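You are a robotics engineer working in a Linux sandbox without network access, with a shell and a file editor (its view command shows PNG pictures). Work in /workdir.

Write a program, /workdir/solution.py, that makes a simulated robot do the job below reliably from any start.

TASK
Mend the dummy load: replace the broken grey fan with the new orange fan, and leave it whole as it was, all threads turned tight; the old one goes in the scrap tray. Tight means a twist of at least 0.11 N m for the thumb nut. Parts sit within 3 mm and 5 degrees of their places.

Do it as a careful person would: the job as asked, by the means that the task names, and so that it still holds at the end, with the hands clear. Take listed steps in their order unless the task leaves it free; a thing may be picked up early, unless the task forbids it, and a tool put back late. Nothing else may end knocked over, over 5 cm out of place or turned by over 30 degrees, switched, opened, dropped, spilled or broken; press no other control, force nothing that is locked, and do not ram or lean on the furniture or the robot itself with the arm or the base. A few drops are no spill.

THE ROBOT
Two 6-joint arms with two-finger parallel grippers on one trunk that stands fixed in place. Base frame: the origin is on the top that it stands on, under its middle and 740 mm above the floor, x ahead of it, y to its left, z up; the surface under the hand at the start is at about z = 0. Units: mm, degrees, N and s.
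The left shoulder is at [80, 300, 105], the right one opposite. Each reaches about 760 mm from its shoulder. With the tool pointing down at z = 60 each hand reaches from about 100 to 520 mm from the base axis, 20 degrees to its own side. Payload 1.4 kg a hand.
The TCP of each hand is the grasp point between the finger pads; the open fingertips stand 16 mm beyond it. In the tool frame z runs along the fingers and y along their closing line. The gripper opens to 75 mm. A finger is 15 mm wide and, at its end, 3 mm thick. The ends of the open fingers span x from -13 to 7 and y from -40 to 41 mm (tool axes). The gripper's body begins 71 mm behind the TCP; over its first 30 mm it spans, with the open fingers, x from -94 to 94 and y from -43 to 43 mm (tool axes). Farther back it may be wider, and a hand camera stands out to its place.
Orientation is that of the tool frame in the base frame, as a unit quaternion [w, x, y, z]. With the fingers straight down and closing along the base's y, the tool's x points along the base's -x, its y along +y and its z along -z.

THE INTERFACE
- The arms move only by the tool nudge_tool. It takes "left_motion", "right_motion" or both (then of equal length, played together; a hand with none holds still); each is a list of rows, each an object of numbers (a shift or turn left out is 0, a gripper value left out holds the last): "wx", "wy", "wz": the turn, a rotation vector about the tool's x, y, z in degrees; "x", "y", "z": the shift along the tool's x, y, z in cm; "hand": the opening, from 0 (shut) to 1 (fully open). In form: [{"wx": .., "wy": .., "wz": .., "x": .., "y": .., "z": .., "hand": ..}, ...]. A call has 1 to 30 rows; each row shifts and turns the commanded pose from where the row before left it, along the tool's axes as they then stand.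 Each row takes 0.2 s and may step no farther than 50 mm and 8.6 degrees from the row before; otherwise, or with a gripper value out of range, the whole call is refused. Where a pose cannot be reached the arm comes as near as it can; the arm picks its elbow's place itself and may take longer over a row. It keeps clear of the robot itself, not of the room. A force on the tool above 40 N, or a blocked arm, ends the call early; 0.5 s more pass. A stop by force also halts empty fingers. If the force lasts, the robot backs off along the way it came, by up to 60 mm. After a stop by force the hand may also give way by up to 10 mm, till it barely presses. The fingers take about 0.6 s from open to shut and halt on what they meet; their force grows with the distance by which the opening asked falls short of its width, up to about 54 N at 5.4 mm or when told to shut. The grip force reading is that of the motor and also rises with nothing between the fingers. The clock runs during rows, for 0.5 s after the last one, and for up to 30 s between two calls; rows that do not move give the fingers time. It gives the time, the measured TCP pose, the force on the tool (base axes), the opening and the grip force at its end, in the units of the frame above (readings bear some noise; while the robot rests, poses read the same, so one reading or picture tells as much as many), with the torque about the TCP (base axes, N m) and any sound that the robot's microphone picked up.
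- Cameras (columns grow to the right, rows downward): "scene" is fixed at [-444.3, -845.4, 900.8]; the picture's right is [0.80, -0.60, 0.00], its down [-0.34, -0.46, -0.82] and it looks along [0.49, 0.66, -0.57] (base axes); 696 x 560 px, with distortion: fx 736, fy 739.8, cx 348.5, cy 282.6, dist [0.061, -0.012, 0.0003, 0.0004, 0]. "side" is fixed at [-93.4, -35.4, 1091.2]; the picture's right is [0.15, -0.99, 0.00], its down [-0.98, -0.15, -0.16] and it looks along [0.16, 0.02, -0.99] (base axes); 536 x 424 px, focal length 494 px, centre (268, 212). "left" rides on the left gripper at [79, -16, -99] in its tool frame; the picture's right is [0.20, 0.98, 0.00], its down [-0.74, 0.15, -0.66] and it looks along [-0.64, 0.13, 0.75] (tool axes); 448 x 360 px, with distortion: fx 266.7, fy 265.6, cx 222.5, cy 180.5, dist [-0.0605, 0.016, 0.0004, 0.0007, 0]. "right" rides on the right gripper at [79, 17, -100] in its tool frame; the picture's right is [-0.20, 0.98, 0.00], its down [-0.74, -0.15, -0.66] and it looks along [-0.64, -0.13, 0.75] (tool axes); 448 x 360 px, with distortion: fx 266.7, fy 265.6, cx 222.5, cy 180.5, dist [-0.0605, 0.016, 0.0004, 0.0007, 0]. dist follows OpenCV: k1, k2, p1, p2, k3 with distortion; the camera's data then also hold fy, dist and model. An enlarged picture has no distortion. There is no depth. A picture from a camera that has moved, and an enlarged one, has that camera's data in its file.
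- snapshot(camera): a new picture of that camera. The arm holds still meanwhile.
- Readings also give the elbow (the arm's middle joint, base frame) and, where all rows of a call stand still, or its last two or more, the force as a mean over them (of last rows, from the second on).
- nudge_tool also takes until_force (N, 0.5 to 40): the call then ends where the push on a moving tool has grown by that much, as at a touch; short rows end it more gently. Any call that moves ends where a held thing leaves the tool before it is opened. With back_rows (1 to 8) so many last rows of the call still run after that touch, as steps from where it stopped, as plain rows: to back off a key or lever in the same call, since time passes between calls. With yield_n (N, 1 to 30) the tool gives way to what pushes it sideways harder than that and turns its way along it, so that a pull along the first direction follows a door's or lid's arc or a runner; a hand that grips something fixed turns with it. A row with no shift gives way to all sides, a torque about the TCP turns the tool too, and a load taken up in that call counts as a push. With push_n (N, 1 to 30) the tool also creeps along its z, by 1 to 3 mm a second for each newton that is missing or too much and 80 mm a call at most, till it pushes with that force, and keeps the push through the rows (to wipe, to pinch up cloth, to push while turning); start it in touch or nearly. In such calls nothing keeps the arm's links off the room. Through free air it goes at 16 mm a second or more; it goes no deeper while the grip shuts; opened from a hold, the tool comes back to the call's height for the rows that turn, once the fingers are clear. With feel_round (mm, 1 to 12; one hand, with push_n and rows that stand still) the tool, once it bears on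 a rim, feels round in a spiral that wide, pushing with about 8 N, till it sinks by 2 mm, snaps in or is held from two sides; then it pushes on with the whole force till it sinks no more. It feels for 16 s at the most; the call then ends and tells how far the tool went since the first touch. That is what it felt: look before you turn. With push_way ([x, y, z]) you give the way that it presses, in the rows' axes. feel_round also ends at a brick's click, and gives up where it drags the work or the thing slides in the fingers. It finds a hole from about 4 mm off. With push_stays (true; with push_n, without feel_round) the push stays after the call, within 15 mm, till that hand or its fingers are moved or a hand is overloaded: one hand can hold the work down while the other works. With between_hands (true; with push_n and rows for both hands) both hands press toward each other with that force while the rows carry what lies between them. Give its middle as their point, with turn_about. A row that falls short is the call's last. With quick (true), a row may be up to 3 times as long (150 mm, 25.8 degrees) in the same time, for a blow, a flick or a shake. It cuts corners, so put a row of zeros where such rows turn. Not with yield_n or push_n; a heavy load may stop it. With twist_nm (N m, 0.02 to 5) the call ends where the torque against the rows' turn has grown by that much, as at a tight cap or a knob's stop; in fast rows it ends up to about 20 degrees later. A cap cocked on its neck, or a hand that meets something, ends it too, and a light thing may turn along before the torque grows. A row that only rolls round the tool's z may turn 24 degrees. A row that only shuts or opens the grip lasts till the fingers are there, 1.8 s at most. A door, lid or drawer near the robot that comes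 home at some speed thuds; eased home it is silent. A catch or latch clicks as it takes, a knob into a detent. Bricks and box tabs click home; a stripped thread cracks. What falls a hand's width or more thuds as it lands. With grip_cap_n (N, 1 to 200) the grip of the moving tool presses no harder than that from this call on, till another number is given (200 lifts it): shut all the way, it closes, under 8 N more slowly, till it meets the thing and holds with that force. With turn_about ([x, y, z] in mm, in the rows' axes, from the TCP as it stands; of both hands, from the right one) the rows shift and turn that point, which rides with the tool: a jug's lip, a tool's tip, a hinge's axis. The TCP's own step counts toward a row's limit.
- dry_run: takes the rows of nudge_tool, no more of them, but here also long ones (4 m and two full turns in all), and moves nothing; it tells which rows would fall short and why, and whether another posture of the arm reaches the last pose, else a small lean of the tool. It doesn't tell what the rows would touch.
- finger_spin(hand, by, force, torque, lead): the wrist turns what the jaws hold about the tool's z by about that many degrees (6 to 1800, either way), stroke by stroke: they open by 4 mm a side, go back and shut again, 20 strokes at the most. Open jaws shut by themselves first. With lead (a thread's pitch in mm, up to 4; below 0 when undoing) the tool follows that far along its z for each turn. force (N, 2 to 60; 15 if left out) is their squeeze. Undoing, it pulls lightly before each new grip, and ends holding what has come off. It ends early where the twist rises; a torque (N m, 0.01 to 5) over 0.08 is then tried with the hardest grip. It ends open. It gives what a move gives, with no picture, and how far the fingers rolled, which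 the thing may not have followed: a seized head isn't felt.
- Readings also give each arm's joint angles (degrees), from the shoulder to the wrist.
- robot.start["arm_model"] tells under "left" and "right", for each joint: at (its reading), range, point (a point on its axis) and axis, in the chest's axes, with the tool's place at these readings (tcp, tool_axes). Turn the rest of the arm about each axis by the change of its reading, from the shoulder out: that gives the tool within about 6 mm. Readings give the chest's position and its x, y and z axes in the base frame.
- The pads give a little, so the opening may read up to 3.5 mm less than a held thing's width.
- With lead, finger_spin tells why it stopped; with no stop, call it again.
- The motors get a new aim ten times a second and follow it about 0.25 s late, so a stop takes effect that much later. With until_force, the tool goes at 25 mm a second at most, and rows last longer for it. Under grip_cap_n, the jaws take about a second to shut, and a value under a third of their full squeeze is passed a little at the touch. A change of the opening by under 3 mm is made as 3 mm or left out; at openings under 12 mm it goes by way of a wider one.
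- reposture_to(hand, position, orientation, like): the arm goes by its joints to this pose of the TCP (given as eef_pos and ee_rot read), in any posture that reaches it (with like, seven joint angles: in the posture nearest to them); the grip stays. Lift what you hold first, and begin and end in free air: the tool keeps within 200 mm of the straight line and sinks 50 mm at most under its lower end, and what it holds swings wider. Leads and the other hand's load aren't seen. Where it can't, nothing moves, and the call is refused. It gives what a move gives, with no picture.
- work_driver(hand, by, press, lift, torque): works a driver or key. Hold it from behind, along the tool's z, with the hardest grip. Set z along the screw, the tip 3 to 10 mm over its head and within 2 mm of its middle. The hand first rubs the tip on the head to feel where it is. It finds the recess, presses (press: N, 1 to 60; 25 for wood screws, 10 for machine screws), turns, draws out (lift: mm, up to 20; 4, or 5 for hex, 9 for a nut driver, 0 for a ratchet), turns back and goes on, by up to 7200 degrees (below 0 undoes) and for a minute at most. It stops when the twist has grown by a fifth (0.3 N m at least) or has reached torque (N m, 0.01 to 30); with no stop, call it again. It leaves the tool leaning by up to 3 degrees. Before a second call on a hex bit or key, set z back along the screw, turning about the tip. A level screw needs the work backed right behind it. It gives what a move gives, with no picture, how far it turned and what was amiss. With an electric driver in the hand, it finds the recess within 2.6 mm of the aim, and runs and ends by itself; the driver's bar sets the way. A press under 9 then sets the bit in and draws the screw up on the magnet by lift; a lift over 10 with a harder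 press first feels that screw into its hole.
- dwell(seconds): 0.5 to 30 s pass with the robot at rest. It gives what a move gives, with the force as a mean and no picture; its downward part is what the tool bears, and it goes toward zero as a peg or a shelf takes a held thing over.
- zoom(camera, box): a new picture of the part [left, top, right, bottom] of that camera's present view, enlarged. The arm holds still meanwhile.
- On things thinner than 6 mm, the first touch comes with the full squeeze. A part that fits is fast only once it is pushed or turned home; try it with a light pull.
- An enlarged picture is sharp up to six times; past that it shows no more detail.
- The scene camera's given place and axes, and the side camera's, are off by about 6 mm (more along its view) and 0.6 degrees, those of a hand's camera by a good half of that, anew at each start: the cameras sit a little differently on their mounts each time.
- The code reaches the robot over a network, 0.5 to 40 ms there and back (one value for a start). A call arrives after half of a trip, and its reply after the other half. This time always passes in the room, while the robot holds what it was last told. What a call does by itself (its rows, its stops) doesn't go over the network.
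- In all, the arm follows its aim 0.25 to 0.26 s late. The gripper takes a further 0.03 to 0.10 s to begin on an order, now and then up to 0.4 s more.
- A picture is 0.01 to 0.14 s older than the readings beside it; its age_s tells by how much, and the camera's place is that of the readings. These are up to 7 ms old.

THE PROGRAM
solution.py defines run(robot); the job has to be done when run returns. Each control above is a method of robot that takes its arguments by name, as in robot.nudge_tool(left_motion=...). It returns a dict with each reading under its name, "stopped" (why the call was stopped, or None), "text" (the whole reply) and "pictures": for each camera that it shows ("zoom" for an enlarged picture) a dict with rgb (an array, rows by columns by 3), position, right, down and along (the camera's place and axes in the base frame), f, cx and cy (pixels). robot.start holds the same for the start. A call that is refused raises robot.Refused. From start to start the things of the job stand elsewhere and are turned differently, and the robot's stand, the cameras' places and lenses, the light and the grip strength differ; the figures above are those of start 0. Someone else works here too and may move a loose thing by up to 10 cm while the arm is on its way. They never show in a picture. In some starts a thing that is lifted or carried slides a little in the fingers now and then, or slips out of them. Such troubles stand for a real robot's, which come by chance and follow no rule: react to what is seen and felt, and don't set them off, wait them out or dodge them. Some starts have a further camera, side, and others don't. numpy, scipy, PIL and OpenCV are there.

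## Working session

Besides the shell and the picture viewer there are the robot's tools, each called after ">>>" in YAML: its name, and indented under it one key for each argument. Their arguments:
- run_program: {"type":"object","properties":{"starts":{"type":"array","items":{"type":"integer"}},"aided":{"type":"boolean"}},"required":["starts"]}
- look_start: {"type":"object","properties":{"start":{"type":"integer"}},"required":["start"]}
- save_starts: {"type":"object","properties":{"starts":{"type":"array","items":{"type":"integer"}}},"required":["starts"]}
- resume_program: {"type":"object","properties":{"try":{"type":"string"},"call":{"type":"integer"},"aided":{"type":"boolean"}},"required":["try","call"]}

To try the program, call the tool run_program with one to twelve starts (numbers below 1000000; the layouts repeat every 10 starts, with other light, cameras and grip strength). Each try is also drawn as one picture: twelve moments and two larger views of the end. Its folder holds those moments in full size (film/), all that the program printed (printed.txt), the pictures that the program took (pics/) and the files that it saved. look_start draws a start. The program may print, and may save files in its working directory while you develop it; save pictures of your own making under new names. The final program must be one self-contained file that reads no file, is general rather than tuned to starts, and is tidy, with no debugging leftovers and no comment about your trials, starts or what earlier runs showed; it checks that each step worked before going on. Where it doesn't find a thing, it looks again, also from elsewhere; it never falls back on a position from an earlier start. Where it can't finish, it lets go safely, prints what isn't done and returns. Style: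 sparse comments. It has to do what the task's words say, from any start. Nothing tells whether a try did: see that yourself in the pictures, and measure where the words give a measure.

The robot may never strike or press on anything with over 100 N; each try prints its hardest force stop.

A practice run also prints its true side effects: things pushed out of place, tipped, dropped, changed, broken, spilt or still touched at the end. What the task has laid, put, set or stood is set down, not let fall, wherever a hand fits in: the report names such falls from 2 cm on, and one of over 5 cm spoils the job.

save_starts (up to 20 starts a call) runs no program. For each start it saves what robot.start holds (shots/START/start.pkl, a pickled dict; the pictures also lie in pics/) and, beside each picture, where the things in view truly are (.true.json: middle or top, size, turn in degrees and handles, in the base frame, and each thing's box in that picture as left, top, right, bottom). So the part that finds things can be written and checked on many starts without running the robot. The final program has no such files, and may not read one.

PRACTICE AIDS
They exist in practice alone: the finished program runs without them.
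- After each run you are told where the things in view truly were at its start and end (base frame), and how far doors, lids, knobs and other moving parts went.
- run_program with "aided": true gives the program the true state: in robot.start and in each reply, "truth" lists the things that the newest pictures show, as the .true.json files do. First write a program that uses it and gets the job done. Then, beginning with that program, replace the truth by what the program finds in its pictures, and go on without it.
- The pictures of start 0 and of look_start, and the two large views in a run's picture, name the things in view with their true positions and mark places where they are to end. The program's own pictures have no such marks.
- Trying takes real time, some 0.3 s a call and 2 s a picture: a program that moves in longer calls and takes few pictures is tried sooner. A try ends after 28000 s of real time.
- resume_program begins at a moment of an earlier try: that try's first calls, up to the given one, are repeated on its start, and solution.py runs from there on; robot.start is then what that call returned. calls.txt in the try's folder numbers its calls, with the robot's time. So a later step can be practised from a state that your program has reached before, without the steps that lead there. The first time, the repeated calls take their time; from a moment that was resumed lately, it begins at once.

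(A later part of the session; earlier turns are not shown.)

```bash
cd /workdir; sed -n 420,811p dev/p8_job.py
```

```text
    def bare(self, arm, thing, X):
        """Whether the hand's camera shows nothing but table where the thing is to stand."""
        P = np.vstack([circle(*X[:2, 3], 0, r, 16) for r in np.linspace(3, thing.radius + 10, 4)])
        pic = arm.picture()
        table, seen = (a[:, 0] for a in sampled(pic, P[:, None], tints(pic, self.room.table_colour)["table"]))
        standing = [(t.model, self.room.where(t)) for t in self.room.standing([self.room.stand])]
        seen &= ~covered(pic.eye, P, arm.in_the_way() + standing, 4.0)
        say('bare', seen.sum(), np.sum(seen & (table < 0.5)))
        return np.sum(seen & (table < 0.5)) < 3 + 0.1 * seen.sum()

    def set_down(self, arm, goals, tray=None):
        room, thing = self.room, arm.held
        goal = self.best_goal(arm, goals)
        if goal is None:
            raise Trouble(f"the {thing.name} cannot be put there as it is held")
        self.travel(arm, raised(goal @ inv(thing.in_hand), self.rise(goal)))
        self.look_in_hand(arm)
        if tray:
            before = tray.X
            goal = self.look(arm, tray) @ inv(before) @ goal
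        elif not self.bare(arm, thing, goal):
            room.shunned.append(goal[:2, 3])
            raise Trouble("something lies in the way")
        T = goal @ inv(thing.in_hand)
        self.slide(arm, raised(T, 8))
        self.bear_down(arm, T)
        self.let_go(arm)
        self.slide(arm, raised(arm.tool, 35), 12)
        thing.X, thing.doubt = room.level(thing), KNOWN
        if arm.tool[2, 2] < -0.8:
            self.look(arm, thing)

    def holder(self, thing):
        return next((arm for arm in self.arms if arm.held is thing), None)

    def bring(self, thing, goals):
        """Gets the thing, upright, into a hand that can put it at one of the goals()."""
        for _ in thing.rests:
            if thing.fallen:
                self.tip_up(thing)
        return self.fetch(thing, goals, 4)

    def tip_up(self, thing):
        """Turns a fallen thing upright; one that is upside down, onto its side."""
        inverted = thing.rest[2, 2] < -0.9
        if inverted and thing in self.room.nuts and not self.holder(thing):
            spins = thing.X @ turns(0, 0, 0)
            merits = [self.merits(thing, X[None]).max(0) for X in spins]
            thing.X = spins[np.argmax([max(merit[0] + 10, merit.max()) for merit in merits])]
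        spots = self.room.free_spots(thing)
        reach = np.min([norm(spots - arm.chain.base, axis=1) for arm in self.arms], 0)
        cost = norm(spots - thing.X[:2, 3], axis=1) + 3 * np.abs(reach - 280).clip(40)
        goals = np.vstack([turns(x, y, 0) for x, y in spots[np.argsort(cost)[:60:4]]])
        X = pose(R=rot((0, SHY, 0))) @ thing.rests[thing.fallen - 1 if inverted else 0]
        goals = goals @ raised(X, -apply(X, thing.model.points)[:, 2].min())
        self.set_down(self.fetch(thing, lambda: goals, 7), goals)

    def fetch(self, thing, goals, loss):
        """Gets the thing into a hand that can put it at one of the goals(), regrasping on the table if need be."""
        relays = 0
        for _ in range(8):
            arm = self.holder(thing)
            if arm and self.best_goal(arm, goals()) is not None:
                return arm
            if arm:
                self.set_down(arm, self.parking(thing, arm))
            elif thing.seat is None and np.isinf(self.merits(thing, thing.X[None]).max()):
                self.free_up(thing)
            elif plan := self.plan(thing, goals(), loss if relays < 2 else np.inf):
                self.take(plan[0], thing, plan[1])
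            else:
                between = self.relay(thing, goals())
                arm, grasp = self.plan(thing, between, np.inf)
                self.take(arm, thing, grasp)
                if arm.held:
                    relays += 1
                    self.set_down(arm, between)
        raise Trouble(f"the {thing.name} could not be taken")

    def park(self, thing):
        if not self.on_table(thing):
            goals = self.parking(thing, self.holder(thing) or self.main)
            self.set_down(self.bring(thing, lambda: goals), goals)

    def scrap(self, thing):
        tray = self.room.tray
        places = np.vstack([turns(x, y, TRAY_FLOOR) for x, y in ((0, 0), (18, 0), (-18, 0), (0, 12), (0, -12))])
        places = np.array([X for X in places if np.all(np.abs(apply(X, thing.lattice)[:, :2]) < (60, 50))])
        if not self.in_tray(thing) or np.isfinite(self.merits(thing, thing.X[None]).max()):
            arm = self.bring(thing, lambda: tray.X @ places)
            self.set_down(arm, tray.X @ places, tray)
        if not self.in_tray(thing):
            raise Trouble(f"the {thing.name} is not in the tray")

    # The studs

    def mount(self, thing):
        room, nut = self.room, thing in self.room.nuts
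        places = thing.home @ (turns(0, 0, THREAD) if nut else np.eye(4)[None])
        arm = self.bring(thing, lambda: room.load.X @ places)
        merit = room.merit(arm, room.load.X @ places @ inv(thing.in_hand), thing, self.rise(places[0]))
        # A nut is set on with the wrist wound back, so that its first stroke is a long one.
        stroke = np.cumprod([np.isfinite(np.roll(merit, k)) for k in range(min(len(merit), 7))], 0).sum(0)
        place = places[np.argmax(merit + stroke)]
        entry = STUD_TOP - place[2, 3]
        for _ in range(5):
            self.travel(arm, self.holding(arm, place, entry + 14))
            self.line_up(arm, place, entry + 3)
            self.slide(arm, self.holding(arm, place, entry - 4), 2)
            self.look_in_hand(arm)
            e = self.off(arm, place)
            say('lowered', e, entry, arm.reply[arm.side + '_wrist_force'], brief())
            entered = norm(e[:2]) < 2.5 and (nut or e[2] < entry - 1.3)
            if entered and (self.start_thread if nut else self.seat)(arm, place):
                break
            self.slide(arm, raised(arm.tool, entry + 6 - self.off(arm, place)[2]), 4)
        else:
            raise Trouble(f"the {thing.name} does not go onto the studs")
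        self.let_go(arm)
        thing.seat = raised(thing.home, (THREAD - 0.3) * nut)
        if not nut or arm is not self.main:
            self.slide(arm, raised(arm.tool, 25), 8)
            e = self.look_on_load(arm, thing)  # dev
            say('mounted', e, brief())

    def holding(self, arm, place, height):
        """The tool's pose that holds the thing that high over a place on the load."""
        return self.room.load.X @ raised(place, height) @ inv(arm.held.in_hand)

    def off(self, arm, place):
        """Measures the shift and turn of the held thing from a place on the load."""
        return gap(place, inv(self.look(arm, self.room.load)) @ arm.tool @ arm.held.in_hand)

    def line_up(self, arm, place, height):
        self.look_in_hand(arm)
        if norm(self.off(arm, place)[:2]) > 20:
            raise Lost(self.room.load)
        self.slide(arm, self.holding(arm, place, height + 3), 14)
        self.look(arm, self.room.load)
        for _ in range(5):
            arm.settle(self.holding(arm, place, height), point=arm.held.in_hand[:3, 3], tries=3)
            e = self.off(arm, place)
            say('aligned', e)
            if norm(e[:2]) < 0.7 and abs(e[5]) < 0.8:
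                return

    def seat(self, arm, place):
        """Lowers a part along the studs and presses it home."""
        self.slide(arm, self.holding(arm, place, -3), 5)
        for force in (8, 15, 22) if arm.held is self.room.new else (0, 8):
            if force:
                arm.nudge([{"x": 0.0}] * 10, push_n=force, push_way=(-arm.tool[2, :3]).tolist())
            self.look_in_hand(arm)
            e = self.off(arm, place)
            say('pushed', force, e, arm.reply[arm.side + '_wrist_force'], brief())
            if e[2] < 1.2:
                return True
        return False

    def start_thread(self, arm, place):
        """Gives the nut a first stroke, and tells by a light pull whether the thread has taken."""
        arm.grip(0, 20)
        poses = np.array([self.holding(arm, place @ flat(0, 0, 0, -a), -2) for a in range(0, 204, 7)])
        arm.follow(list(itertools.takewhile(lambda q: arm.slack(q) > 3, arm.chain.solve(poses))), 2, twist_nm=0.15)
        say('started', arm.reply[arm.side + '_wrist_force'], brief())
        return not self.comes_off(arm)

    def over(self, nut, yaw, lift=0.0):
        """The tool's pose for turning the nut."""
        return self.room.load.X @ down(*nut.home[:2, 3], GUARD_TOP + 34 + lift, yaw)

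    def roll_range(self, arm, nut):
        """The least and the greatest yaw, in the load's frame, between which the hand can roll on the nut."""
        room = self.room
        middle = arm.chain.bearing((room.load.X @ nut.home)[:3, 3]) - yaw_of(room.load.X)
        yaws = middle + np.arange(-128, 129, 4)
        Q, above = (arm.chain.solve(np.array([self.over(nut, yaw, lift) for yaw in yaws])) for lift in (0, CLEAR))
        ok = (arm.slack(Q) > 3) & (arm.slack(above) > 3)
        clear = np.where(ok, room.clearance(arm, np.nan_to_num(Q), nut.opening, but=[room.load, *room.parts]), 0)
        for margin in (15, 8, 3):
            runs = [list(run) for good, run in itertools.groupby(range(len(ok)), lambda i: clear[i] > margin) if good]
            run = max(runs, key=len, default=[0])
            if yaws[run[-1]] - yaws[run[0]] > 100:
                break
        return yaws[run[0]], yaws[run[-1]]

    def arc(self, nut, start, end, lift):
        return [self.over(nut, yaw, lift) for yaw in np.linspace(start, end, int(abs(end - start) / 22) + 2)[1:]]

    def roll(self, arm, poses, **options):
        return arm.follow(arm.chain.solve(np.array(poses)), quick=True, **options)

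    def yaw_between(self, arm, low, high):
        middle = (low + high) / 2
        return middle + wrap(heading(arm.tool) - yaw_of(self.room.load.X) - middle)

    def reach_nut(self, nut):
        """Brings the open fingers over the nut; gives the arm, the range to roll in and the present yaw."""
        def middle(height):
            T = self.over(nut, np.mean(self.roll_range(arm, nut)), height)
            return T if height <= CLEAR or arm.slack(arm.chain.solve(T)) > 2 else middle(height - 4)

        arm = self.main = max(self.arms, key=lambda a: np.ptp(self.roll_range(a, nut)) + 150 * (a is self.main))
        T = self.over(nut, 0)
        if norm(gap(arm.tool, T)[:2]) > 5 or arm.tool[2, 3] > T[2, 3] + CLEAR + 5 or arm.tool[2, 2] > -0.99:
            for _ in range(4):
                self.travel(arm, middle(28), nut.opening)
                self.look(arm, nut)
                if norm(gap(arm.tool, middle(28))[:2]) < 20:
                    break
            self.slide(arm, middle(CLEAR))
            self.look(arm, nut)
        low, high = self.roll_range(arm, nut)
        if high - low < 60:
            raise Trouble("the hand has no room to turn a thumb nut")
        return arm, low, high, self.yaw_between(arm, low, high)

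    def regrip(self, arm, nut, start, end, force, look):
        """Rolls the open fingers back above the nut, lowers them round its head and shuts them."""
        poses = [self.over(nut, start, CLEAR), *self.arc(nut, start, end, CLEAR)]
        poses += [self.over(nut, end, lift) for lift in (CLEAR, CLEAR / 2, 0)]
        if self.roll(arm, poses, still=2) or norm(gap(arm.tool, poses[-1])[:3]) > 7:
            raise Trouble("the fingers do not get round a thumb nut")
        if look:
            e = self.look_on_load(arm, nut)  # dev
            say('nut', e, gap(arm.tool, self.over(nut, end)))
        # The fingertips have to stay clear of the guard's dome.
        arm.settle(self.over(nut, end), (3.5, 3.5, 1.4, 3, 3, 5), tries=3)
        say('grip', gap(arm.tool, self.over(nut, end)))
        arm.grip(0, force)
        if not -4.5 < arm.width - nut.width < 2:
            arm.grip(nut.opening)
            raise Lost(self.room.load)

    def unscrew(self, nut):
        """Turns the nut till it is off the thread, and lifts it."""
        arm, low, high, yaw = self.reach_nut(nut)
        for stroke in range(int(6000 / (high - low))):
            self.regrip(arm, nut, yaw, low, 30 if stroke else 200, stroke % 3 == 0)
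            if self.roll(arm, self.arc(nut, low, high, 0.5), still=2, twist_nm=0.3 if stroke else 0.5):
                arm.grip(nut.opening)
                raise Trouble("a thumb nut does not turn")
            nut.seat = raised(nut.home, min(nut.seat[2, 3] - GUARD_TOP + PITCH * (high - low) / 360, THREAD))
            yaw, tool = high, arm.tool
            if nut.seat[2, 3] > GUARD_TOP + THREAD - 0.6 and self.comes_off(arm):
                return self.pick_up(arm, nut, tool)
            arm.grip(nut.opening)
        raise Trouble("a thumb nut does not come off")

    def twist(self, arm):
        """The twist that the fingers put on the nut, less the wrist's own friction."""
        readings = [arm.reply] + [arm.note(self.robot.dwell(seconds=0.5)) for _ in range(2)]
        return np.mean([r[arm.side + "_moment"][2] for r in readings]) - 0.06

    def tighten(self, arm, nut, yaw, low):
        """Turns on in small steps while the twist grows; tells whether it has got high enough."""
        arm.resync()
        arm.grip(0, 200)
        for step in range(15):
            if yaw < low + 4:
                return False
            yaw -= 4
            arm.follow(arm.chain.solve(np.array([self.over(nut, yaw + a) for a in (2, 0)])))
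            twist = self.twist(arm)
            say('twist', yaw - low, twist, (arm.aim - arm.q)[5])
            if twist > TWIST or (step > 3 and twist < 0.05):
                return twist > TWIST
        return False

    def screw(self, nut):
        """Turns the nut till it is tight, as felt twice with the wrist at different rolls."""
        arm, low, high, yaw = self.reach_nut(nut)
        tight = 0
        for stroke in range(int(7200 / (high - low))):
            start = high if not tight or yaw < (low + high) / 2 else (low + yaw) / 2
            self.regrip(arm, nut, yaw, start, 20, stroke % 3 == 0)
            stopped = tight or self.roll(arm, self.arc(nut, start, low, -0.5), twist_nm=0.12)
            tight = tight + 1 if stopped and self.tighten(arm, nut, self.yaw_between(arm, low, high), low) else 0
            if stopped:
                arm.resync()
            arm.grip(nut.opening)
            yaw = self.yaw_between(arm, low, high)
            nut.seat = raised(nut.home, max(nut.seat[2, 3] - GUARD_TOP - PITCH * (start - yaw) / 360, 0))
            if tight == 2:
                self.slide(arm, raised(arm.tool, 20), 12)
                e = self.look_on_load(arm, nut)
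                say('tight', e, brief())
                if e[2] < 3.3:
                    return
                self.unscrew(nut)
                raise Trouble("a thumb nut has jammed on its way down")
        raise Trouble("a thumb nut does not get tight")

    def choose_main(self):
        spans = [min(np.ptp(self.roll_range(arm, nut)) for nut in self.room.nuts)
                 - norm(self.room.load.X[:2, 3] - arm.chain.base) / 5 for arm in self.arms]
        self.main = self.arms[int(np.argmax(spans))]

    # The steps

    def take_off(self, nut):
        if nut.seat is not None:
            self.unscrew(nut)
        self.park(nut)

    def put_on(self, thing):
        if thing.seat is None:
            self.mount(thing)
        if thing in self.room.nuts:
            self.screw(thing)

    def steps(self):
        room = self.room
        return [("find the things", self.survey),
                *((f"take off thumb nut {i + 1}", self.take_off, nut) for i, nut in enumerate(room.nuts)),
                ("take off the guard", self.park, room.guard),
                ("put the grey fan in the tray", self.scrap, room.old),
                ("fit the orange fan", self.put_on, room.new),
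                ("fit the guard", self.put_on, room.guard),
                *((f"fit and tighten thumb nut {i + 1}", self.put_on, nut) for i, nut in enumerate(room.nuts))]

    def back_off(self):
        for arm in self.arms:
            if arm.calibrated and arm.tool[2, 3] < 135:
                if not arm.held and 10 < arm.width < 65:
                    arm.grip(arm.width + 10)
                self.lift(arm, min(35, 140 - arm.tool[2, 3]))

    def recover(self, thing):
        room, arm = self.room, self.main
        if thing.home is not None and thing.X is not None and room.load.X is not None:
            if norm(gap(room.load.X @ thing.home, thing.X)[:2]) < 12:
                arm = min(self.arms, key=lambda a: norm(gap(a.tool, thing.X)[:3]))
                thing.seat = raised(thing.home, THREAD * (thing in room.nuts))
                try:
                    self.look_on_load(arm, thing)
                    return
                except Lost as lost:
                    if lost.thing is room.load:
                        thing.seat = None
        last = room.where(thing)
        self.seek(thing)
        # If it was there all along, it shows poorly in this light.
        if last is not None and norm(gap(last, thing.X)[:2]) < 15:
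            thing.least = max(thing.least - 0.04, 0.43)

    def insist(self, step, *things):
        lost = None
        self.room.keep_off(MARGIN)
        for attempt in range(9):
            try:
                if attempt:
                    self.back_off()
                if lost:
                    self.recover(lost)
                    lost = None
                return step(*things)
            except (Trouble, self.robot.Refused) as trouble:
                say('TROUBLE', repr(trouble), traceback.format_exc(limit=-3), brief())
                if attempt == 8:
                    raise
                lost = getattr(trouble, "thing", lost)

    def withdraw(self, arm):
        """Puts down what the hand still holds, and takes it away from the work."""
        if arm.held:
            self.set_down(arm, self.parking(arm.held, arm))
        if arm.calibrated:
            self.back_off()
            self.rest(arm, self.room.other(arm).joints)

    def do(self):
        steps = self.steps()
        try:
            while steps:
                self.insist(*steps[0][1:])
                say('done', steps[0][0], brief()); checkpoint(self, str(len(self.steps()) - len(steps)))
                steps.pop(0)
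            print("Done: the orange fan is in, the guard and the nuts are back on, the grey fan is in the tray.")
        except Exception as trouble:
            say('FAILED', traceback.format_exc(limit=-3))
            print(f"Stopped, as {trouble}. Not done:", ", ".join(step[0] for step in steps) + ".")
        for arm in self.arms:
            try:
                self.insist(self.withdraw, arm)
            except Exception as trouble:
                print(f"The {arm.side} hand stays where it is, as {trouble}.")


def run(robot):
    Job(robot).do()
```

```bash
cd /workdir; cat dev/p2_models.py dev/p5_world.py dev/p6_room.py
```

```text
# ---------------------------------------------------------------- the parts

STUDS = ((25.0, 25.0), (-25.0, -25.0))
CORNERS = tuple(itertools.product((25.0, -25.0), repeat=2))
BOARD_TOP, SINK_TOP, FAN_TOP, GUARD_TOP, STUD_TOP = 13.5, 48.0, 73.0, 76.0, 82.0
THREAD, PITCH = 4.3, 0.7
TRAY_FLOOR = 4.0
FLOORS = (0, BOARD_TOP, SINK_TOP, FAN_TOP, GUARD_TOP, FAN_TOP + 15)
TWIST = 0.2


def load_model():
    m = Model((0, 0, 60))
    m.body(box((-85, 85), (-60, 60), (0, 7.5)))
    m.rectangle((-84.9, 84.9), (-59.9, 59.9), 7.5, (0.9, 0, 0.3), 6, 0.3)
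    m.body(box((-75, 75), (-52, 52), (12.5, 13.5)), GREENER, 4)
    for y in (14, -6):
        m.body(box((-69.9, -48.2), (y - 4.45, y + 4.45), (13.5, 22.7)), BRIGHT, 4, 0.5)
    for y in (18, 0):
        m.body(lathe(60, y, ((5, 13.5), (5, 27.6)), 12))
        m.ring(60, y, 27.6, 3.5, BRIGHT, 8, 0.5)
    for x, y in itertools.product((-70, 70), (-47, 47)):
        m.ring(x, y, 14.9, 2.45, BRIGHT, 6, 0.5)
    m.body(box((-42, 42), (-30, 30), (13.5, SINK_TOP)))
    m.body(box((-11, 11), (-41.5, -30), (13.5, 48)))
    for x, y in STUDS:
        m.body(lathe(x, y, ((2, SINK_TOP), (2, STUD_TOP)), 8))
    return m


def guard_model():
    m = Model((0, 0, 8))
    m.body(box((-30.1, 30.1), (-30.1, 30.1), (0, 3)), BRIGHT)
    m.body(lathe(0, 0, ((23, 3), (23, 15))))
    for x, y in CORNERS:
        m.ring(x, y, 3, 2.35, DARK, 8, 0.3)
    for inner, outer, n in ((5.0, 7.8, 12), (9.7, 12.3, 20), (14.2, 16.8, 28), (18.65, 21.0, 36)):
        m.ring(0, 0, 15, inner, BRIGHT, n - 4, 0.8, -1)
        m.ring(0, 0, 15, outer, DARK, n, 0.8, 1)
    return m


def nut_model():
    m = Model((0, 0, 18))
    pieces = [lathe(0, 0, ((9.2, 14.6), (10.18, 15), (10.18, 22.9), (9.28, 24)), 48),
              lathe(0, 0, ((5, 2), (5, 14.6))), lathe(0, 0, ((6.3, 0), (6.3, 2.2), (5, 3.4)))]
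    for s in pieces:
        m.body(s, BRASSY, 1.5, 1.0, pieces)
    m.ring(0, 0, 24, 2.3, DARK, 12)
    m.ring(0, 0, 24, 9.3, ANY, 32)
    m.ring(0, 0, 0, 3.0, DARK, 16, 1.5)
    m.ring(0, 0, 0, 6.45, ANY, 20, 0.5)
    return m


def fan_model(orange):
    m = Model((0, 0, 15))
    frame, plug = box((-30, 30), (-30, 30), (0, 25)), box((-6.75, 6.75), (-36.9, -30), (0, 15))
    m.body(frame, DARK if orange else DULL, 3, 1.0, (plug,))
    m.see_through.append(frame)
    m.body(plug, BRIGHT, 2)
    m.rectangle((-30, 30), (-30, 30), 25, ANY, 3, 0.5)
    for x, y in CORNERS:
        m.ring(x, y, 24.1, 2.55, DARK, 10, 1.0, -1)
        m.ring(x, y, 25, 3.2, DARK, 10, 0.7, 1)
    m.ring(0, 0, 25, 28.2, WARM if orange else ANY, 48, 0.7, 1)
    if orange:
        m.ring(0, 0, 21.7, 12.5, BRIGHT, 28, 1.0, -1)
        for k in range(7):
            R = rot((0, 0, 21.2 + k * 360 / 7))
            m.line(R @ (14, 0, 21.9), R @ (25, 1.7, 21.9), R @ (0, -1, 0), (0.9, 0.3, 0), 2.0)
        for x, y in CORNERS:
            m.ring(x, y, 0, 3.2, DARK, 10, 0.7, 1)
        m.ring(0, 0, 0, 28.2, WARM, 48, 0.7, 1)
        m.ring(0, 0, 0, 12.5, (-0.9, -0.3, 0), 36, 1.5)
        # The hub is orange on top, and has a black cap underneath.
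        m.patches = [(circle(0, 0, 21.7, 6, 12), UP, 0.3), (circle(0, 0, 0, 6, 12), -UP, 0.0)]
    else:
        m.ring(0, 0, 22.35, 12.4, BRIGHT, 48, 1.5, -1)
    return m


def tray_model():
    m = Model((0, 0, 14))
    m.outlines.append((box((-70, 70), (-60, 60), (0, 28)), REDDER, 4, 1.0, ()))
    m.body(box((-70, 70), (-60, 60), (0, TRAY_FLOOR)))
    for sign in (1, -1):
        m.body(box((67 * sign, 70 * sign), (-60, 60), (0, 28)))
        m.body(box((-70, 70), (57 * sign, 60 * sign), (0, 28)))
    m.rectangle((-67, 67), (-57, 57), 28, DARK, 6, 0.5)
    return m


def leaflet_model():
    m = Model((0, 0, 100))
    m.body(Solid([(x, y, z) for x in (-210, 210) for y, z in ((-97, 0), (97, 0), (0, 265))]))
    return m


def stand_model(bases):
    m = Model((0, 0, 200))
    m.body(lathe(0, 0, ((56, 0), (56, 95)), 12))
    m.body(Solid(np.vstack([circle(0, 0, 90, 42, 12), circle(-160, 0, 600, 50, 12)])))
    for x, y in bases:
        m.body(box((x - 47, x + 47), (y - 111, y + 111), (0, 77)))
    return m


def fingers_model(width):
    # z, front x, back x, inner y at the front and at the back, outer y
    levels = ((16, 5.9, -4, 0, 0, 2.65), (13.3, 6.4, -7.9, 0, 0, 3.0), (-10.9, 6.4, -26.4, 0, 0, 7.3),
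              (-42, 6.9, -56.9, 1.5, 2.8, 19.7), (-66, 7, -95, 1.5, 3, 26))
    m = Model()
    for side in (1, -1):
        rings = [[(x, side * (width / 2 + y), z) for x, y in ((front, a), (front, out), (back, b), (back, out))]
                 for z, front, back, a, b, out in levels]
        pieces = [Solid(rings[0] + rings[1] + rings[2]), Solid(rings[2] + rings[3]), Solid(rings[3] + rings[4])]
        m.body(pieces[0], DARK, 1.0, 1.0, pieces)
        m.body(pieces[1], DARK, 2.0, 0.7, pieces)
        m.body(pieces[2])
    m.body(box((-95, 7), (-52, 52), (-101, -66)))
    return m


# ---------------------------------------------------------------- where things are

class Eyes:
    """Measures poses with the hand cameras, and learns the arms' joint offsets from them (a Kalman filter)."""

    PLAY = np.diag(np.square([0.15, 0.2, 0.2, 0.2, 0.15, 0.2]))
    PLANAR = [0, 1, 5]

    def __init__(self, arms):
        self.arms = arms
        self.P = np.diag([1.5 ** 2] * 12 + [15.0 ** 2, 15.0 ** 2, 5.0 ** 2])
        self.anchor = None

    def move_anchor(self, X, doubt):
        self.anchor = np.array([X[0, 3], X[1, 3], yaw_of(X)])
        self.P[12:], self.P[:, 12:] = 0, 0
        self.P[12:, 12:] = np.diag(np.square([doubt[0], doubt[0], doubt[1]]))

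    def match(self, pics, model, guess, spread, others, least=0.55):
        """Fits the model near the guess; where that is poor, it is sought over the whole range of doubt."""
        deviation = np.sqrt(np.diag(spread))
        reach, turn = 2.5 * deviation[:3].max(), 2.0 * deviation[5]
        best = Fit(guess)
        if reach < 6:
            best = fit(pics, model, guess, spread, (3, 2, 1.5, 1), others)
        if best.share < least + 0.15:
            centre, n = apply(guess, model.centre), int(min(turn, 180) / 4)
            poses = [turned(guess, (0, 0, 4 * k), centre) for k in range(-n, n + 1)]
            for X in sweep(pics[0], model, poses, max(reach, 8), others, 4):
                for coarse in ((), (12, 8, 6)) if reach > 12 else ((),):
                    f = fit(pics, model, X, spread, (*coarse, 4, 3, 2, 1.5, 1), others, guess)
                    best = max(best, f, key=lambda f: f.share)
        return best

    def measure(self, arm, model, guess, doubt=None, alike=(), least=0.55, height=0.6, lean=0.25, others=()):
        """The pose of a model that stands near the guess; doubt: mm and degrees, None for the anchor.
        alike: turns that leave it looking nearly the same, to be ruled out. height, lean: doubt about these."""
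        tool, J = arm.chain.state(arm.joints)
        centre = apply(guess, model.centre)
        J = carried_to(J, tool, centre)
        k = 6 * self.arms.index(arm)
        H = np.zeros((6, 15))
        H[:, k:k + 6] = -J
        S = J @ self.PLAY @ J.T + np.diag(np.square([0.4, 0.4, height, lean, lean, 0.25]))
        if doubt is None:
            H[self.PLANAR, 12:] = np.eye(3)
        else:
            S[self.PLANAR, self.PLANAR] += np.square([doubt[0], doubt[0], doubt[1]])
        S += H @ self.P @ H.T
        pics = [arm.picture(apply(guess, model.points), 4 + 2.5 * np.sqrt(S.diagonal()[:2].max()))]
        tool, others = arm.tool, [*arm.in_the_way(), *others]
        f = self.match(pics, model, guess, S, others, least)
        for X in [f.X @ turn for turn in alike]:
            other = fit(pics, model, X, S, (3, 2, 1.5, 1), others)
            say('alike', f.share, other.share)
            if other.evidence > f.evidence + 2:
                f = other
        guess = min([guess, *(guess @ turn for turn in alike)], key=lambda G: norm(gap(G, f.X)[3:]))
        if f.share < least:
            return None
        e = gap(guess @ pose(model.centre), f.X @ pose(model.centre))
        K = self.P @ H.T @ np.linalg.inv(S)
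        d = K @ e
        if e @ np.linalg.solve(S, e) < 40 and (doubt or abs(wrap(yaw_of(guess) - self.anchor[2])) < 45):
            self.P -= K @ (S - f.cov) @ K.T
            for i, a in enumerate(self.arms):
                a.offset = a.offset + d[6 * i:6 * i + 6]
            self.anchor += d[12:]
        elif doubt is None:
            self.move_anchor(f.X, (2, 1))
        return arm.tool @ inv(tool) @ f.X

    def in_hand(self, arm, doubt=(1.5, 3.0)):
        """Measures anew how the held thing sits in the fingers; gives the picture, or None if it isn't there."""
        thing, least = arm.held, min(arm.held.least, 0.5)
        pic = arm.picture(apply(arm.tool @ thing.in_hand, thing.model.points), 4 + 2 * doubt[0])
        tool = arm.tool
        guess = tool @ thing.in_hand
        spread = np.diag(np.square([doubt[0]] * 3 + [doubt[1]] * 3))
        f = self.match([pic], thing.model, guess, spread, arm.in_the_way()[:1], least)
        if f.share < least:
            return None
        thing.in_hand = inv(tool) @ f.X
        return pic



# ---------------------------------------------------------------- the room

VAGUE, KNOWN = (14.0, 6.0), (2.5, 1.5)
MARGIN = 25.0
# A fallen thing is taken with the hand leaning by TIP, and is let go SHY degrees short of its next rest.
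TIP, SHY = 36, 10


def from_above(z, yaws=range(0, 360, 30), back=0):
    return [flat(0, 0, 0, a) @ down(back, 0, z) @ pose(R=rot((0, lean, 0))) for a in yaws for lean in (0, 25, -25)]


class Thing:
    """X: its pose as last seen. seat: its pose on the load, while it is there. home: where it belongs there.
    tint: its telling colour, with the height and radius of that. period: the turn after which it looks the same.
    least: the share of its edges that a picture has to show."""

    def __init__(self, name, model, tint=None, period=360, width=0.0, grasps=(), home=None):
        self.name, self.model, self.tint, self.period, self.width, self.home = name, model, tint, period, width, home
        self.rests, self.holds = [np.eye(4)], [np.array(grasps)]
        self.X = self.seat = self.in_hand = None
        self.doubt, self.alike, self.least = VAGUE, (), 0.55
        low, high = model.points.min(0), model.points.max(0)
        self.lattice = np.array(list(itertools.product(*np.linspace(low, high, 4).T)))
        self.radius = norm(model.points[:, :2], axis=1).max()
        self.opening = min(width + 15, 75)

    def grounded(self, R):
        """Its pose, turned by R, with its middle over the origin and its lowest point level with that."""
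        X = pose(R=R) @ pose(-self.model.centre)
        return raised(X, -apply(X, self.model.points)[:, 2].min())

    def attitudes(self):
        """The ways in which it may lean on something."""
        tilts = range(0, 166 if self.period == 1 else 61, 15)
        return [self.grounded(rot(w) @ rot((0, 0, spin))) for tilt in tilts
                for w in circle(0, 0, 0, tilt, int(24 * np.sin(np.radians(tilt))) + 1)
                for spin in range(0, min(self.period, 90), 13)]

    def may_fall(self, tilts, spin=0):
        """Adds how it rests when, spun like that, it has fallen over by each angle, and how it is taken there."""
        self.rests = [flat(0, 0, 0, spin)]
        for tilt in tilts:
            rest = self.grounded(rot((0, tilt, 0)) @ rot((0, 0, spin)))
            pads = (0, 0, max(apply(rest, self.model.centre)[2] - 12, 6))
            tools = [pose(pads, rot((0, lean, 0))) @ down(0, 0, 0, yaw) @ pose((1, 0, -13))
                     for lean, yaw in [(TIP, 0), *itertools.product((0, 25, -25), (0, 180))]]
            self.rests.append(rest)
            self.holds.append(inv(rest) @ np.array(tools))

    @property
    def fallen(self):
        """Which of its rests it is in; 0 is upright."""
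        loose = self.seat is None and self.X is not None
        return int(np.argmax([rest[2, :3] @ self.X[2, :3] for rest in self.rests])) if loose else 0

    @property
    def rest(self):
        return self.rests[self.fallen]

    @property
    def grasps(self):
        return self.holds[self.fallen]


class Room:
    """Knows what stands where, and how much room that leaves an arm."""

    def __init__(self, arms):
        self.arms = arms
        # A fan is taken by its plain sides, or else by its upper rim, above the plug.
        sides = from_above(21, (90, 270), -3) + from_above(33.5, (0, 180), -3)
        self.load = Thing("load", load_model(), ("green", 14, 75))
        self.nuts = [Thing("thumb nut", nut_model(), ("brass", 18, 10), 1, 20, from_above(30), flat(*stud, GUARD_TOP))
                     for stud in STUDS]
        self.guard = Thing("guard", guard_model(), ("white", 7, 28), 90, 46, from_above(23), flat(0, 0, FAN_TOP))
        self.old = Thing("grey fan", fan_model(False), ("black", 18, 30), 360, 60, sides, flat(0, 0, SINK_TOP))
        self.new = Thing("orange fan", fan_model(True), ("orange", 20, 24), 360, 60, sides, flat(0, 0, SINK_TOP))
        self.tray = Thing("tray", tray_model(), ("red", 18, 68), 180)
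        self.leaflet = Thing("leaflet", leaflet_model())
        self.stand = Thing("stand", stand_model([arm.chain.base for arm in arms]))
        self.stand.X, self.stand.doubt = np.eye(4), KNOWN
        self.parts = [*self.nuts, self.guard, self.old, self.new]
        self.things = [self.load, *self.parts, self.tray, self.leaflet, self.stand]
        for thing in (*self.nuts, self.guard, self.old):
            thing.seat = thing.home
        for nut in self.nuts:
            nut.may_fall((76, 90, 180))
        self.new.may_fall((90, 180), -90)
        square = turns(0, 0, 0, 90)
        self.load.alike, self.old.alike = [square[2]], list(square[1:])
        self.new.alike = [*square[1:], *square @ down(0, 0, FAN_TOP - SINK_TOP)]
        self.shunned = []
        self.keep_off(MARGIN)
        self.table = self.table_colour = None
        self.chance = np.random.default_rng(0)

    def keep_off(self, margin):
        """Sets the room that is left round the leaflet and round what is put down."""
        self.margin, self.leaflet.doubt, self.barred = margin, (margin, VAGUE[1]), []

    def make_do(self):
        """Lessens that margin, if it can still be lessened."""
        if self.margin < 10:
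            return False
        self.keep_off(self.margin - 10)
        return True

    def bar(self, arm, T):
        self.barred.append((arm, T))
        if len(self.barred) > 1:
            self.make_do()

    def where(self, thing):
        return thing.X if thing.seat is None else None if self.load.X is None else self.load.X @ thing.seat

    def foot(self, thing):
        """The level pose on the ground under a thing, however it lies."""
        return self.where(thing) @ inv(thing.rest)

    def level(self, thing):
        """The nearest pose in which a loose thing lies squarely on what is under it."""
        foot = self.foot(thing)
        floors = (0, self.floor(thing, foot[:3, 3])) if thing in self.parts else (0,)
        return flat(*foot[:2, 3], min(floors, key=lambda z: abs(z - foot[2, 3] + 2)), yaw_of(foot)) @ thing.rest

    def askew(self, thing):
        e = gap(thing.X, self.level(thing))
        return thing in self.parts and (abs(e[2]) > 4 or norm(e[3:]) > (10 if thing.fallen else 4))

    def twins(self, thing):
        return [t for t in self.standing([thing]) if t in self.parts and t.width == thing.width]

    def could_lie(self, thing, X):
        """Whether a part at X would rest on something, and neither sink into that nor be taken for its twin."""
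        P = apply(X, np.vstack([thing.model.points, thing.model.centre]))
        room = np.minimum(self.distance(P, [thing, self.leaflet, self.stand], wary=False), P[:, 2])
        apart = all(norm(gap(X, self.where(twin))[:3]) > 18 for twin in self.twins(thing))
        borne = room[P[:, 2] < P[:, 2].min() + 3].min() < 12 or self.floor(thing, P[-1]) > P[:, 2].min() - 6
        return borne and room.min() > -11 and room[-1] > 0 and apart

    def neighbours(self, thing, p):
        """The models and poses of what may hide a part of a thing at p."""
        known = [t for t in self.standing([thing, self.leaflet, self.stand]) if t.doubt == KNOWN or t.seat is not None]
        return [(t.model, self.where(t)) for t in known
                if norm(self.where(t)[:2, 3] - p[:2]) < t.radius + thing.radius + 30]

    def screened(self, eye, P):
        """Which of the points are seen against the robot or the leaflet, or not at all."""
        screens = [(t.model, t.X) for t in (self.leaflet, self.stand) if t.X is not None]
        hit = covered(eye, P, screens + [arm.in_the_way()[0] for arm in self.arms], 3.0, 1.2)
        for arm in self.arms:
            centres, radii = arm.balls(arm.joints[None], arm.width)
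            for c, r in zip(centres[0, radii > 30] - eye, radii[radii > 30]):
                hit |= (unit(P - eye) @ c > np.sqrt(max(c @ c - r * r, 0))) & (norm(c) < norm(P - eye, axis=1) + r)
        return hit

    def standing(self, but=()):
        return [t for t in self.things if t not in but and t.in_hand is None and self.where(t) is not None]

    def assembly(self, but=None):
        """The model of the load with what is on it."""
        model = self.load.model
        for thing in self.parts:
            if thing.seat is not None and thing is not but:
                model = model.plus(thing.model, thing.seat)
        return model

    def distance(self, P, but=(), far=100.0, wary=True):
        """How far points are from the standing things (if wary, less the doubt about these); far at the most."""
        result = np.full(P.shape[:-1], far)
        for thing in self.standing(but):
            local = apply(inv(self.where(thing)), P)
            near = np.all((local > thing.lattice[0] - far) & (local < thing.lattice[-1] + far), -1)
            doubt = wary * ((thing if thing.seat is None else self.load).doubt[0] - KNOWN[0])
            for s in thing.model.solids if near.any() else ():
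                d = (local[near] @ s.planes[:, :3].T + s.planes[:, 3]).max(1)
                result[near] = np.minimum(result[near], d - doubt)
        return result

    def clearance(self, arm, Q, width, held=None, but=(), wary=False):
        P, radii = arm.balls(Q, width, held)
        # The farther from the fingertips, the less exactly the hand's place is known.
        room = (np.minimum(self.distance(P, but, 75.0, wary), P[..., 2]) - radii - 8 * (radii > 15)).min(1)
        room = np.minimum(room, arm.folded(Q))
        return np.minimum(room, self.apart(arm, Q, self.other(arm).joints) - 20) if wary else room

    def other(self, arm):
        return self.arms[1 - self.arms.index(arm)]

    def apart(self, arm, Q, q):
        """How far the arm at each of Q is from the other arm at q."""
        P, radii = arm.balls(Q, 75, arm.held)
        O, sizes = self.other(arm).balls(q[None], 75)
        big = sizes > 8
        return (norm(P[:, :, None] - O[0, big], axis=-1) - radii[:, None] - sizes[big]).min((1, 2))

    def overhang(self, arm, Q):
        """How much farther than at first the arm stands out over the table's edges, where walls may be."""
        P, radii = arm.balls(np.vstack([arm.first, Q]), 75)
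        out = (P[..., :2] @ self.table[:, :2].T + self.table[:, 2] + radii[:, None]).max(1)
        return (out[1:] - out[0].clip(0)).max(1).clip(0)

    def merit(self, arm, tools, thing, rise):
        """How well the arm can take or leave the thing at each of the tool poses; -inf where it cannot."""
        flattened = tools.reshape(-1, 4, 4)
        merit = np.full(len(flattened), -np.inf)
        Q = arm.chain.solve(flattened)
        for T in (T for a, T in self.barred if a is arm):
            Q[norm(gap(flattened, T) / (25, 25, 200, 15, 15, 20), axis=1) < 1] = np.nan
        ok = np.flatnonzero(arm.slack(Q) > 3)
        if len(ok):
            above = arm.chain.solve(raised(flattened[ok], rise), Q[ok])
            slack = np.minimum(arm.slack(Q[ok]), arm.slack(above))
            ok, above, slack = ok[slack > 3], above[slack > 3], slack[slack > 3]
        if len(ok):
            room = np.minimum(self.clearance(arm, Q[ok], thing.opening, but=[thing]),
                              self.clearance(arm, above, thing.opening, but=[thing]))
            P, radii = arm.balls(Q[ok], thing.opening)
            wide = (self.distance(P[:, radii > 8], [thing]) - radii[radii > 8]).min(1)
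            value = np.minimum(slack, 15) / 15 + np.minimum(room, 5) / 5 + np.minimum(wide, 30) / 30
            value -= np.abs(Q[ok, 5]) / 300 + (norm(flattened[ok, :2, 3] - arm.chain.base, axis=1) - 330).clip(0) / 100
            value -= 16 * (1 + flattened[ok, 2, 2]) + self.overhang(arm, Q[ok]) / 50
            value -= (45 - arm.folded(Q[ok])).clip(0) / 12
            fits = (room > (-3 if arm.held is thing and thing.fallen else 0.5)) & (wide > 0)
            merit[ok] = np.where(fits, value, -np.inf)
        return merit.reshape(tools.shape[:-2])

    def floor(self, thing, point):
        """The height of what lies under a point."""
        column = np.c_[np.tile(point[:2], (210, 1)), np.arange(105, 0, -0.5)]
        solid = self.distance(column, [thing, self.leaflet, self.stand], 5.0, False) < 0
        return column[solid.argmax(), 2] if solid.any() else 0.0

    def free_spots(self, thing):
        """Points on the table with room for the thing and the fingers."""
        grid = np.stack(np.meshgrid(np.arange(-100, 600, 20.0), np.arange(-700, 701, 20.0), [10.0]), -1).reshape(-1, 3)
        free = within(self.table, grid, thing.radius + 30)
        for arm in self.arms:
            free &= norm(grid[:, :2] - arm.chain.base, axis=1) > 170
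        for p in self.shunned:
            free &= norm(grid[:, :2] - p, axis=1) > 80
        grid = grid[free]
        return grid[self.distance(grid, [thing]) > thing.radius + self.margin, :2]

    def route(self, arm, T, width):
        """Joint angles that lead to the pose, round or over what is in the way."""
        A, base = arm.tool, arm.chain.base
        start, goal = arm.joints, arm.chain.solve(T)
        if arm.slack(goal) < 1:
            raise NoWay("a place is out of the arm's reach")

        def via(T, height, reach):
            out = T[:2, 3] - base
            T = shifted(T, (*out * (min(reach / norm(out), 1) - 1), 0))
            Q = arm.chain.solve(np.array([raised(T, z) for z in np.linspace(max(height - T[2, 3], 0), 0, 6)]))
            return list(Q[arm.slack(Q) > 2][:1])

        def anywhere():
            k, r = self.chance.uniform((0, 140), (1, 400))
            b = k * arm.chain.bearing(A[:3, 3]) + (1 - k) * arm.chain.bearing(T[:3, 3]) + self.chance.uniform(-30, 30)
            p = base + r * np.array([np.cos(np.radians(b)), np.sin(np.radians(b))])
            return via(down(*p, 60, b + self.chance.uniform(-110, 110)), self.chance.uniform(90, 165), r)

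        def weigh(vias):
            path = [start]
            for q in [*vias, goal]:
                span = np.abs((q - path[-1]) / (4.5, 4, 4, 6, 6, 7)).max()
                if span > 0.1:
                    path += [*np.linspace(path[-1], q, int(span) + 2)[1:], q]
            path = np.array(path + [goal])
            room = self.clearance(arm, path, max(width, arm.width), arm.held, wary=True)
            tools = arm.chain.forward(path)
            steps = norm(gap(tools[:-1], tools[1:]), axis=1)
            out = self.overhang(arm, path)
            beyond = (out[1:] - out[[0, -1]].max()).clip(0) / 5
            cost = steps @ (1 + (25 - room[1:]).clip(0) ** 2 / 40 + bool(arm.held) * tools[1:, 2, 3] / 100 + beyond)
            way = np.r_[0, np.cumsum(steps)]
            least = np.minimum(room[0] - 1 + way / 15, room[-1] - 1 + (way[-1] - way) / 15).clip(None, 3)
            return cost if np.all(room > least) else np.inf, path[1:]

        low = (arm.held and self.load.X is not None) or norm(gap(A, T)[:2]) < 40
        heights = (0, 90, 115, 140, 160) if low else (140, 160)
        ends = [(via(A, z, 999), via(T, z, 999)) for z in heights]
        options = [weigh(a + via(A, z, r) + via(T, z, r) + b)
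                   for z, (a, b) in zip(heights, ends) for r in (999, 290, 200)]
        for k in range(300):
            if np.isfinite([o[0] for o in options]).sum() >= (3 if k else 1):
                break
            a, b = ends[-1 - k % len(ends)]
            options.append(weigh(a + anywhere() + (anywhere() if k % 3 == 2 else []) + b))
        cost, path = min(options, key=lambda o: o[0])
        if np.isinf(cost):
            raise NoWay("the arm finds no free way")
        return path
```

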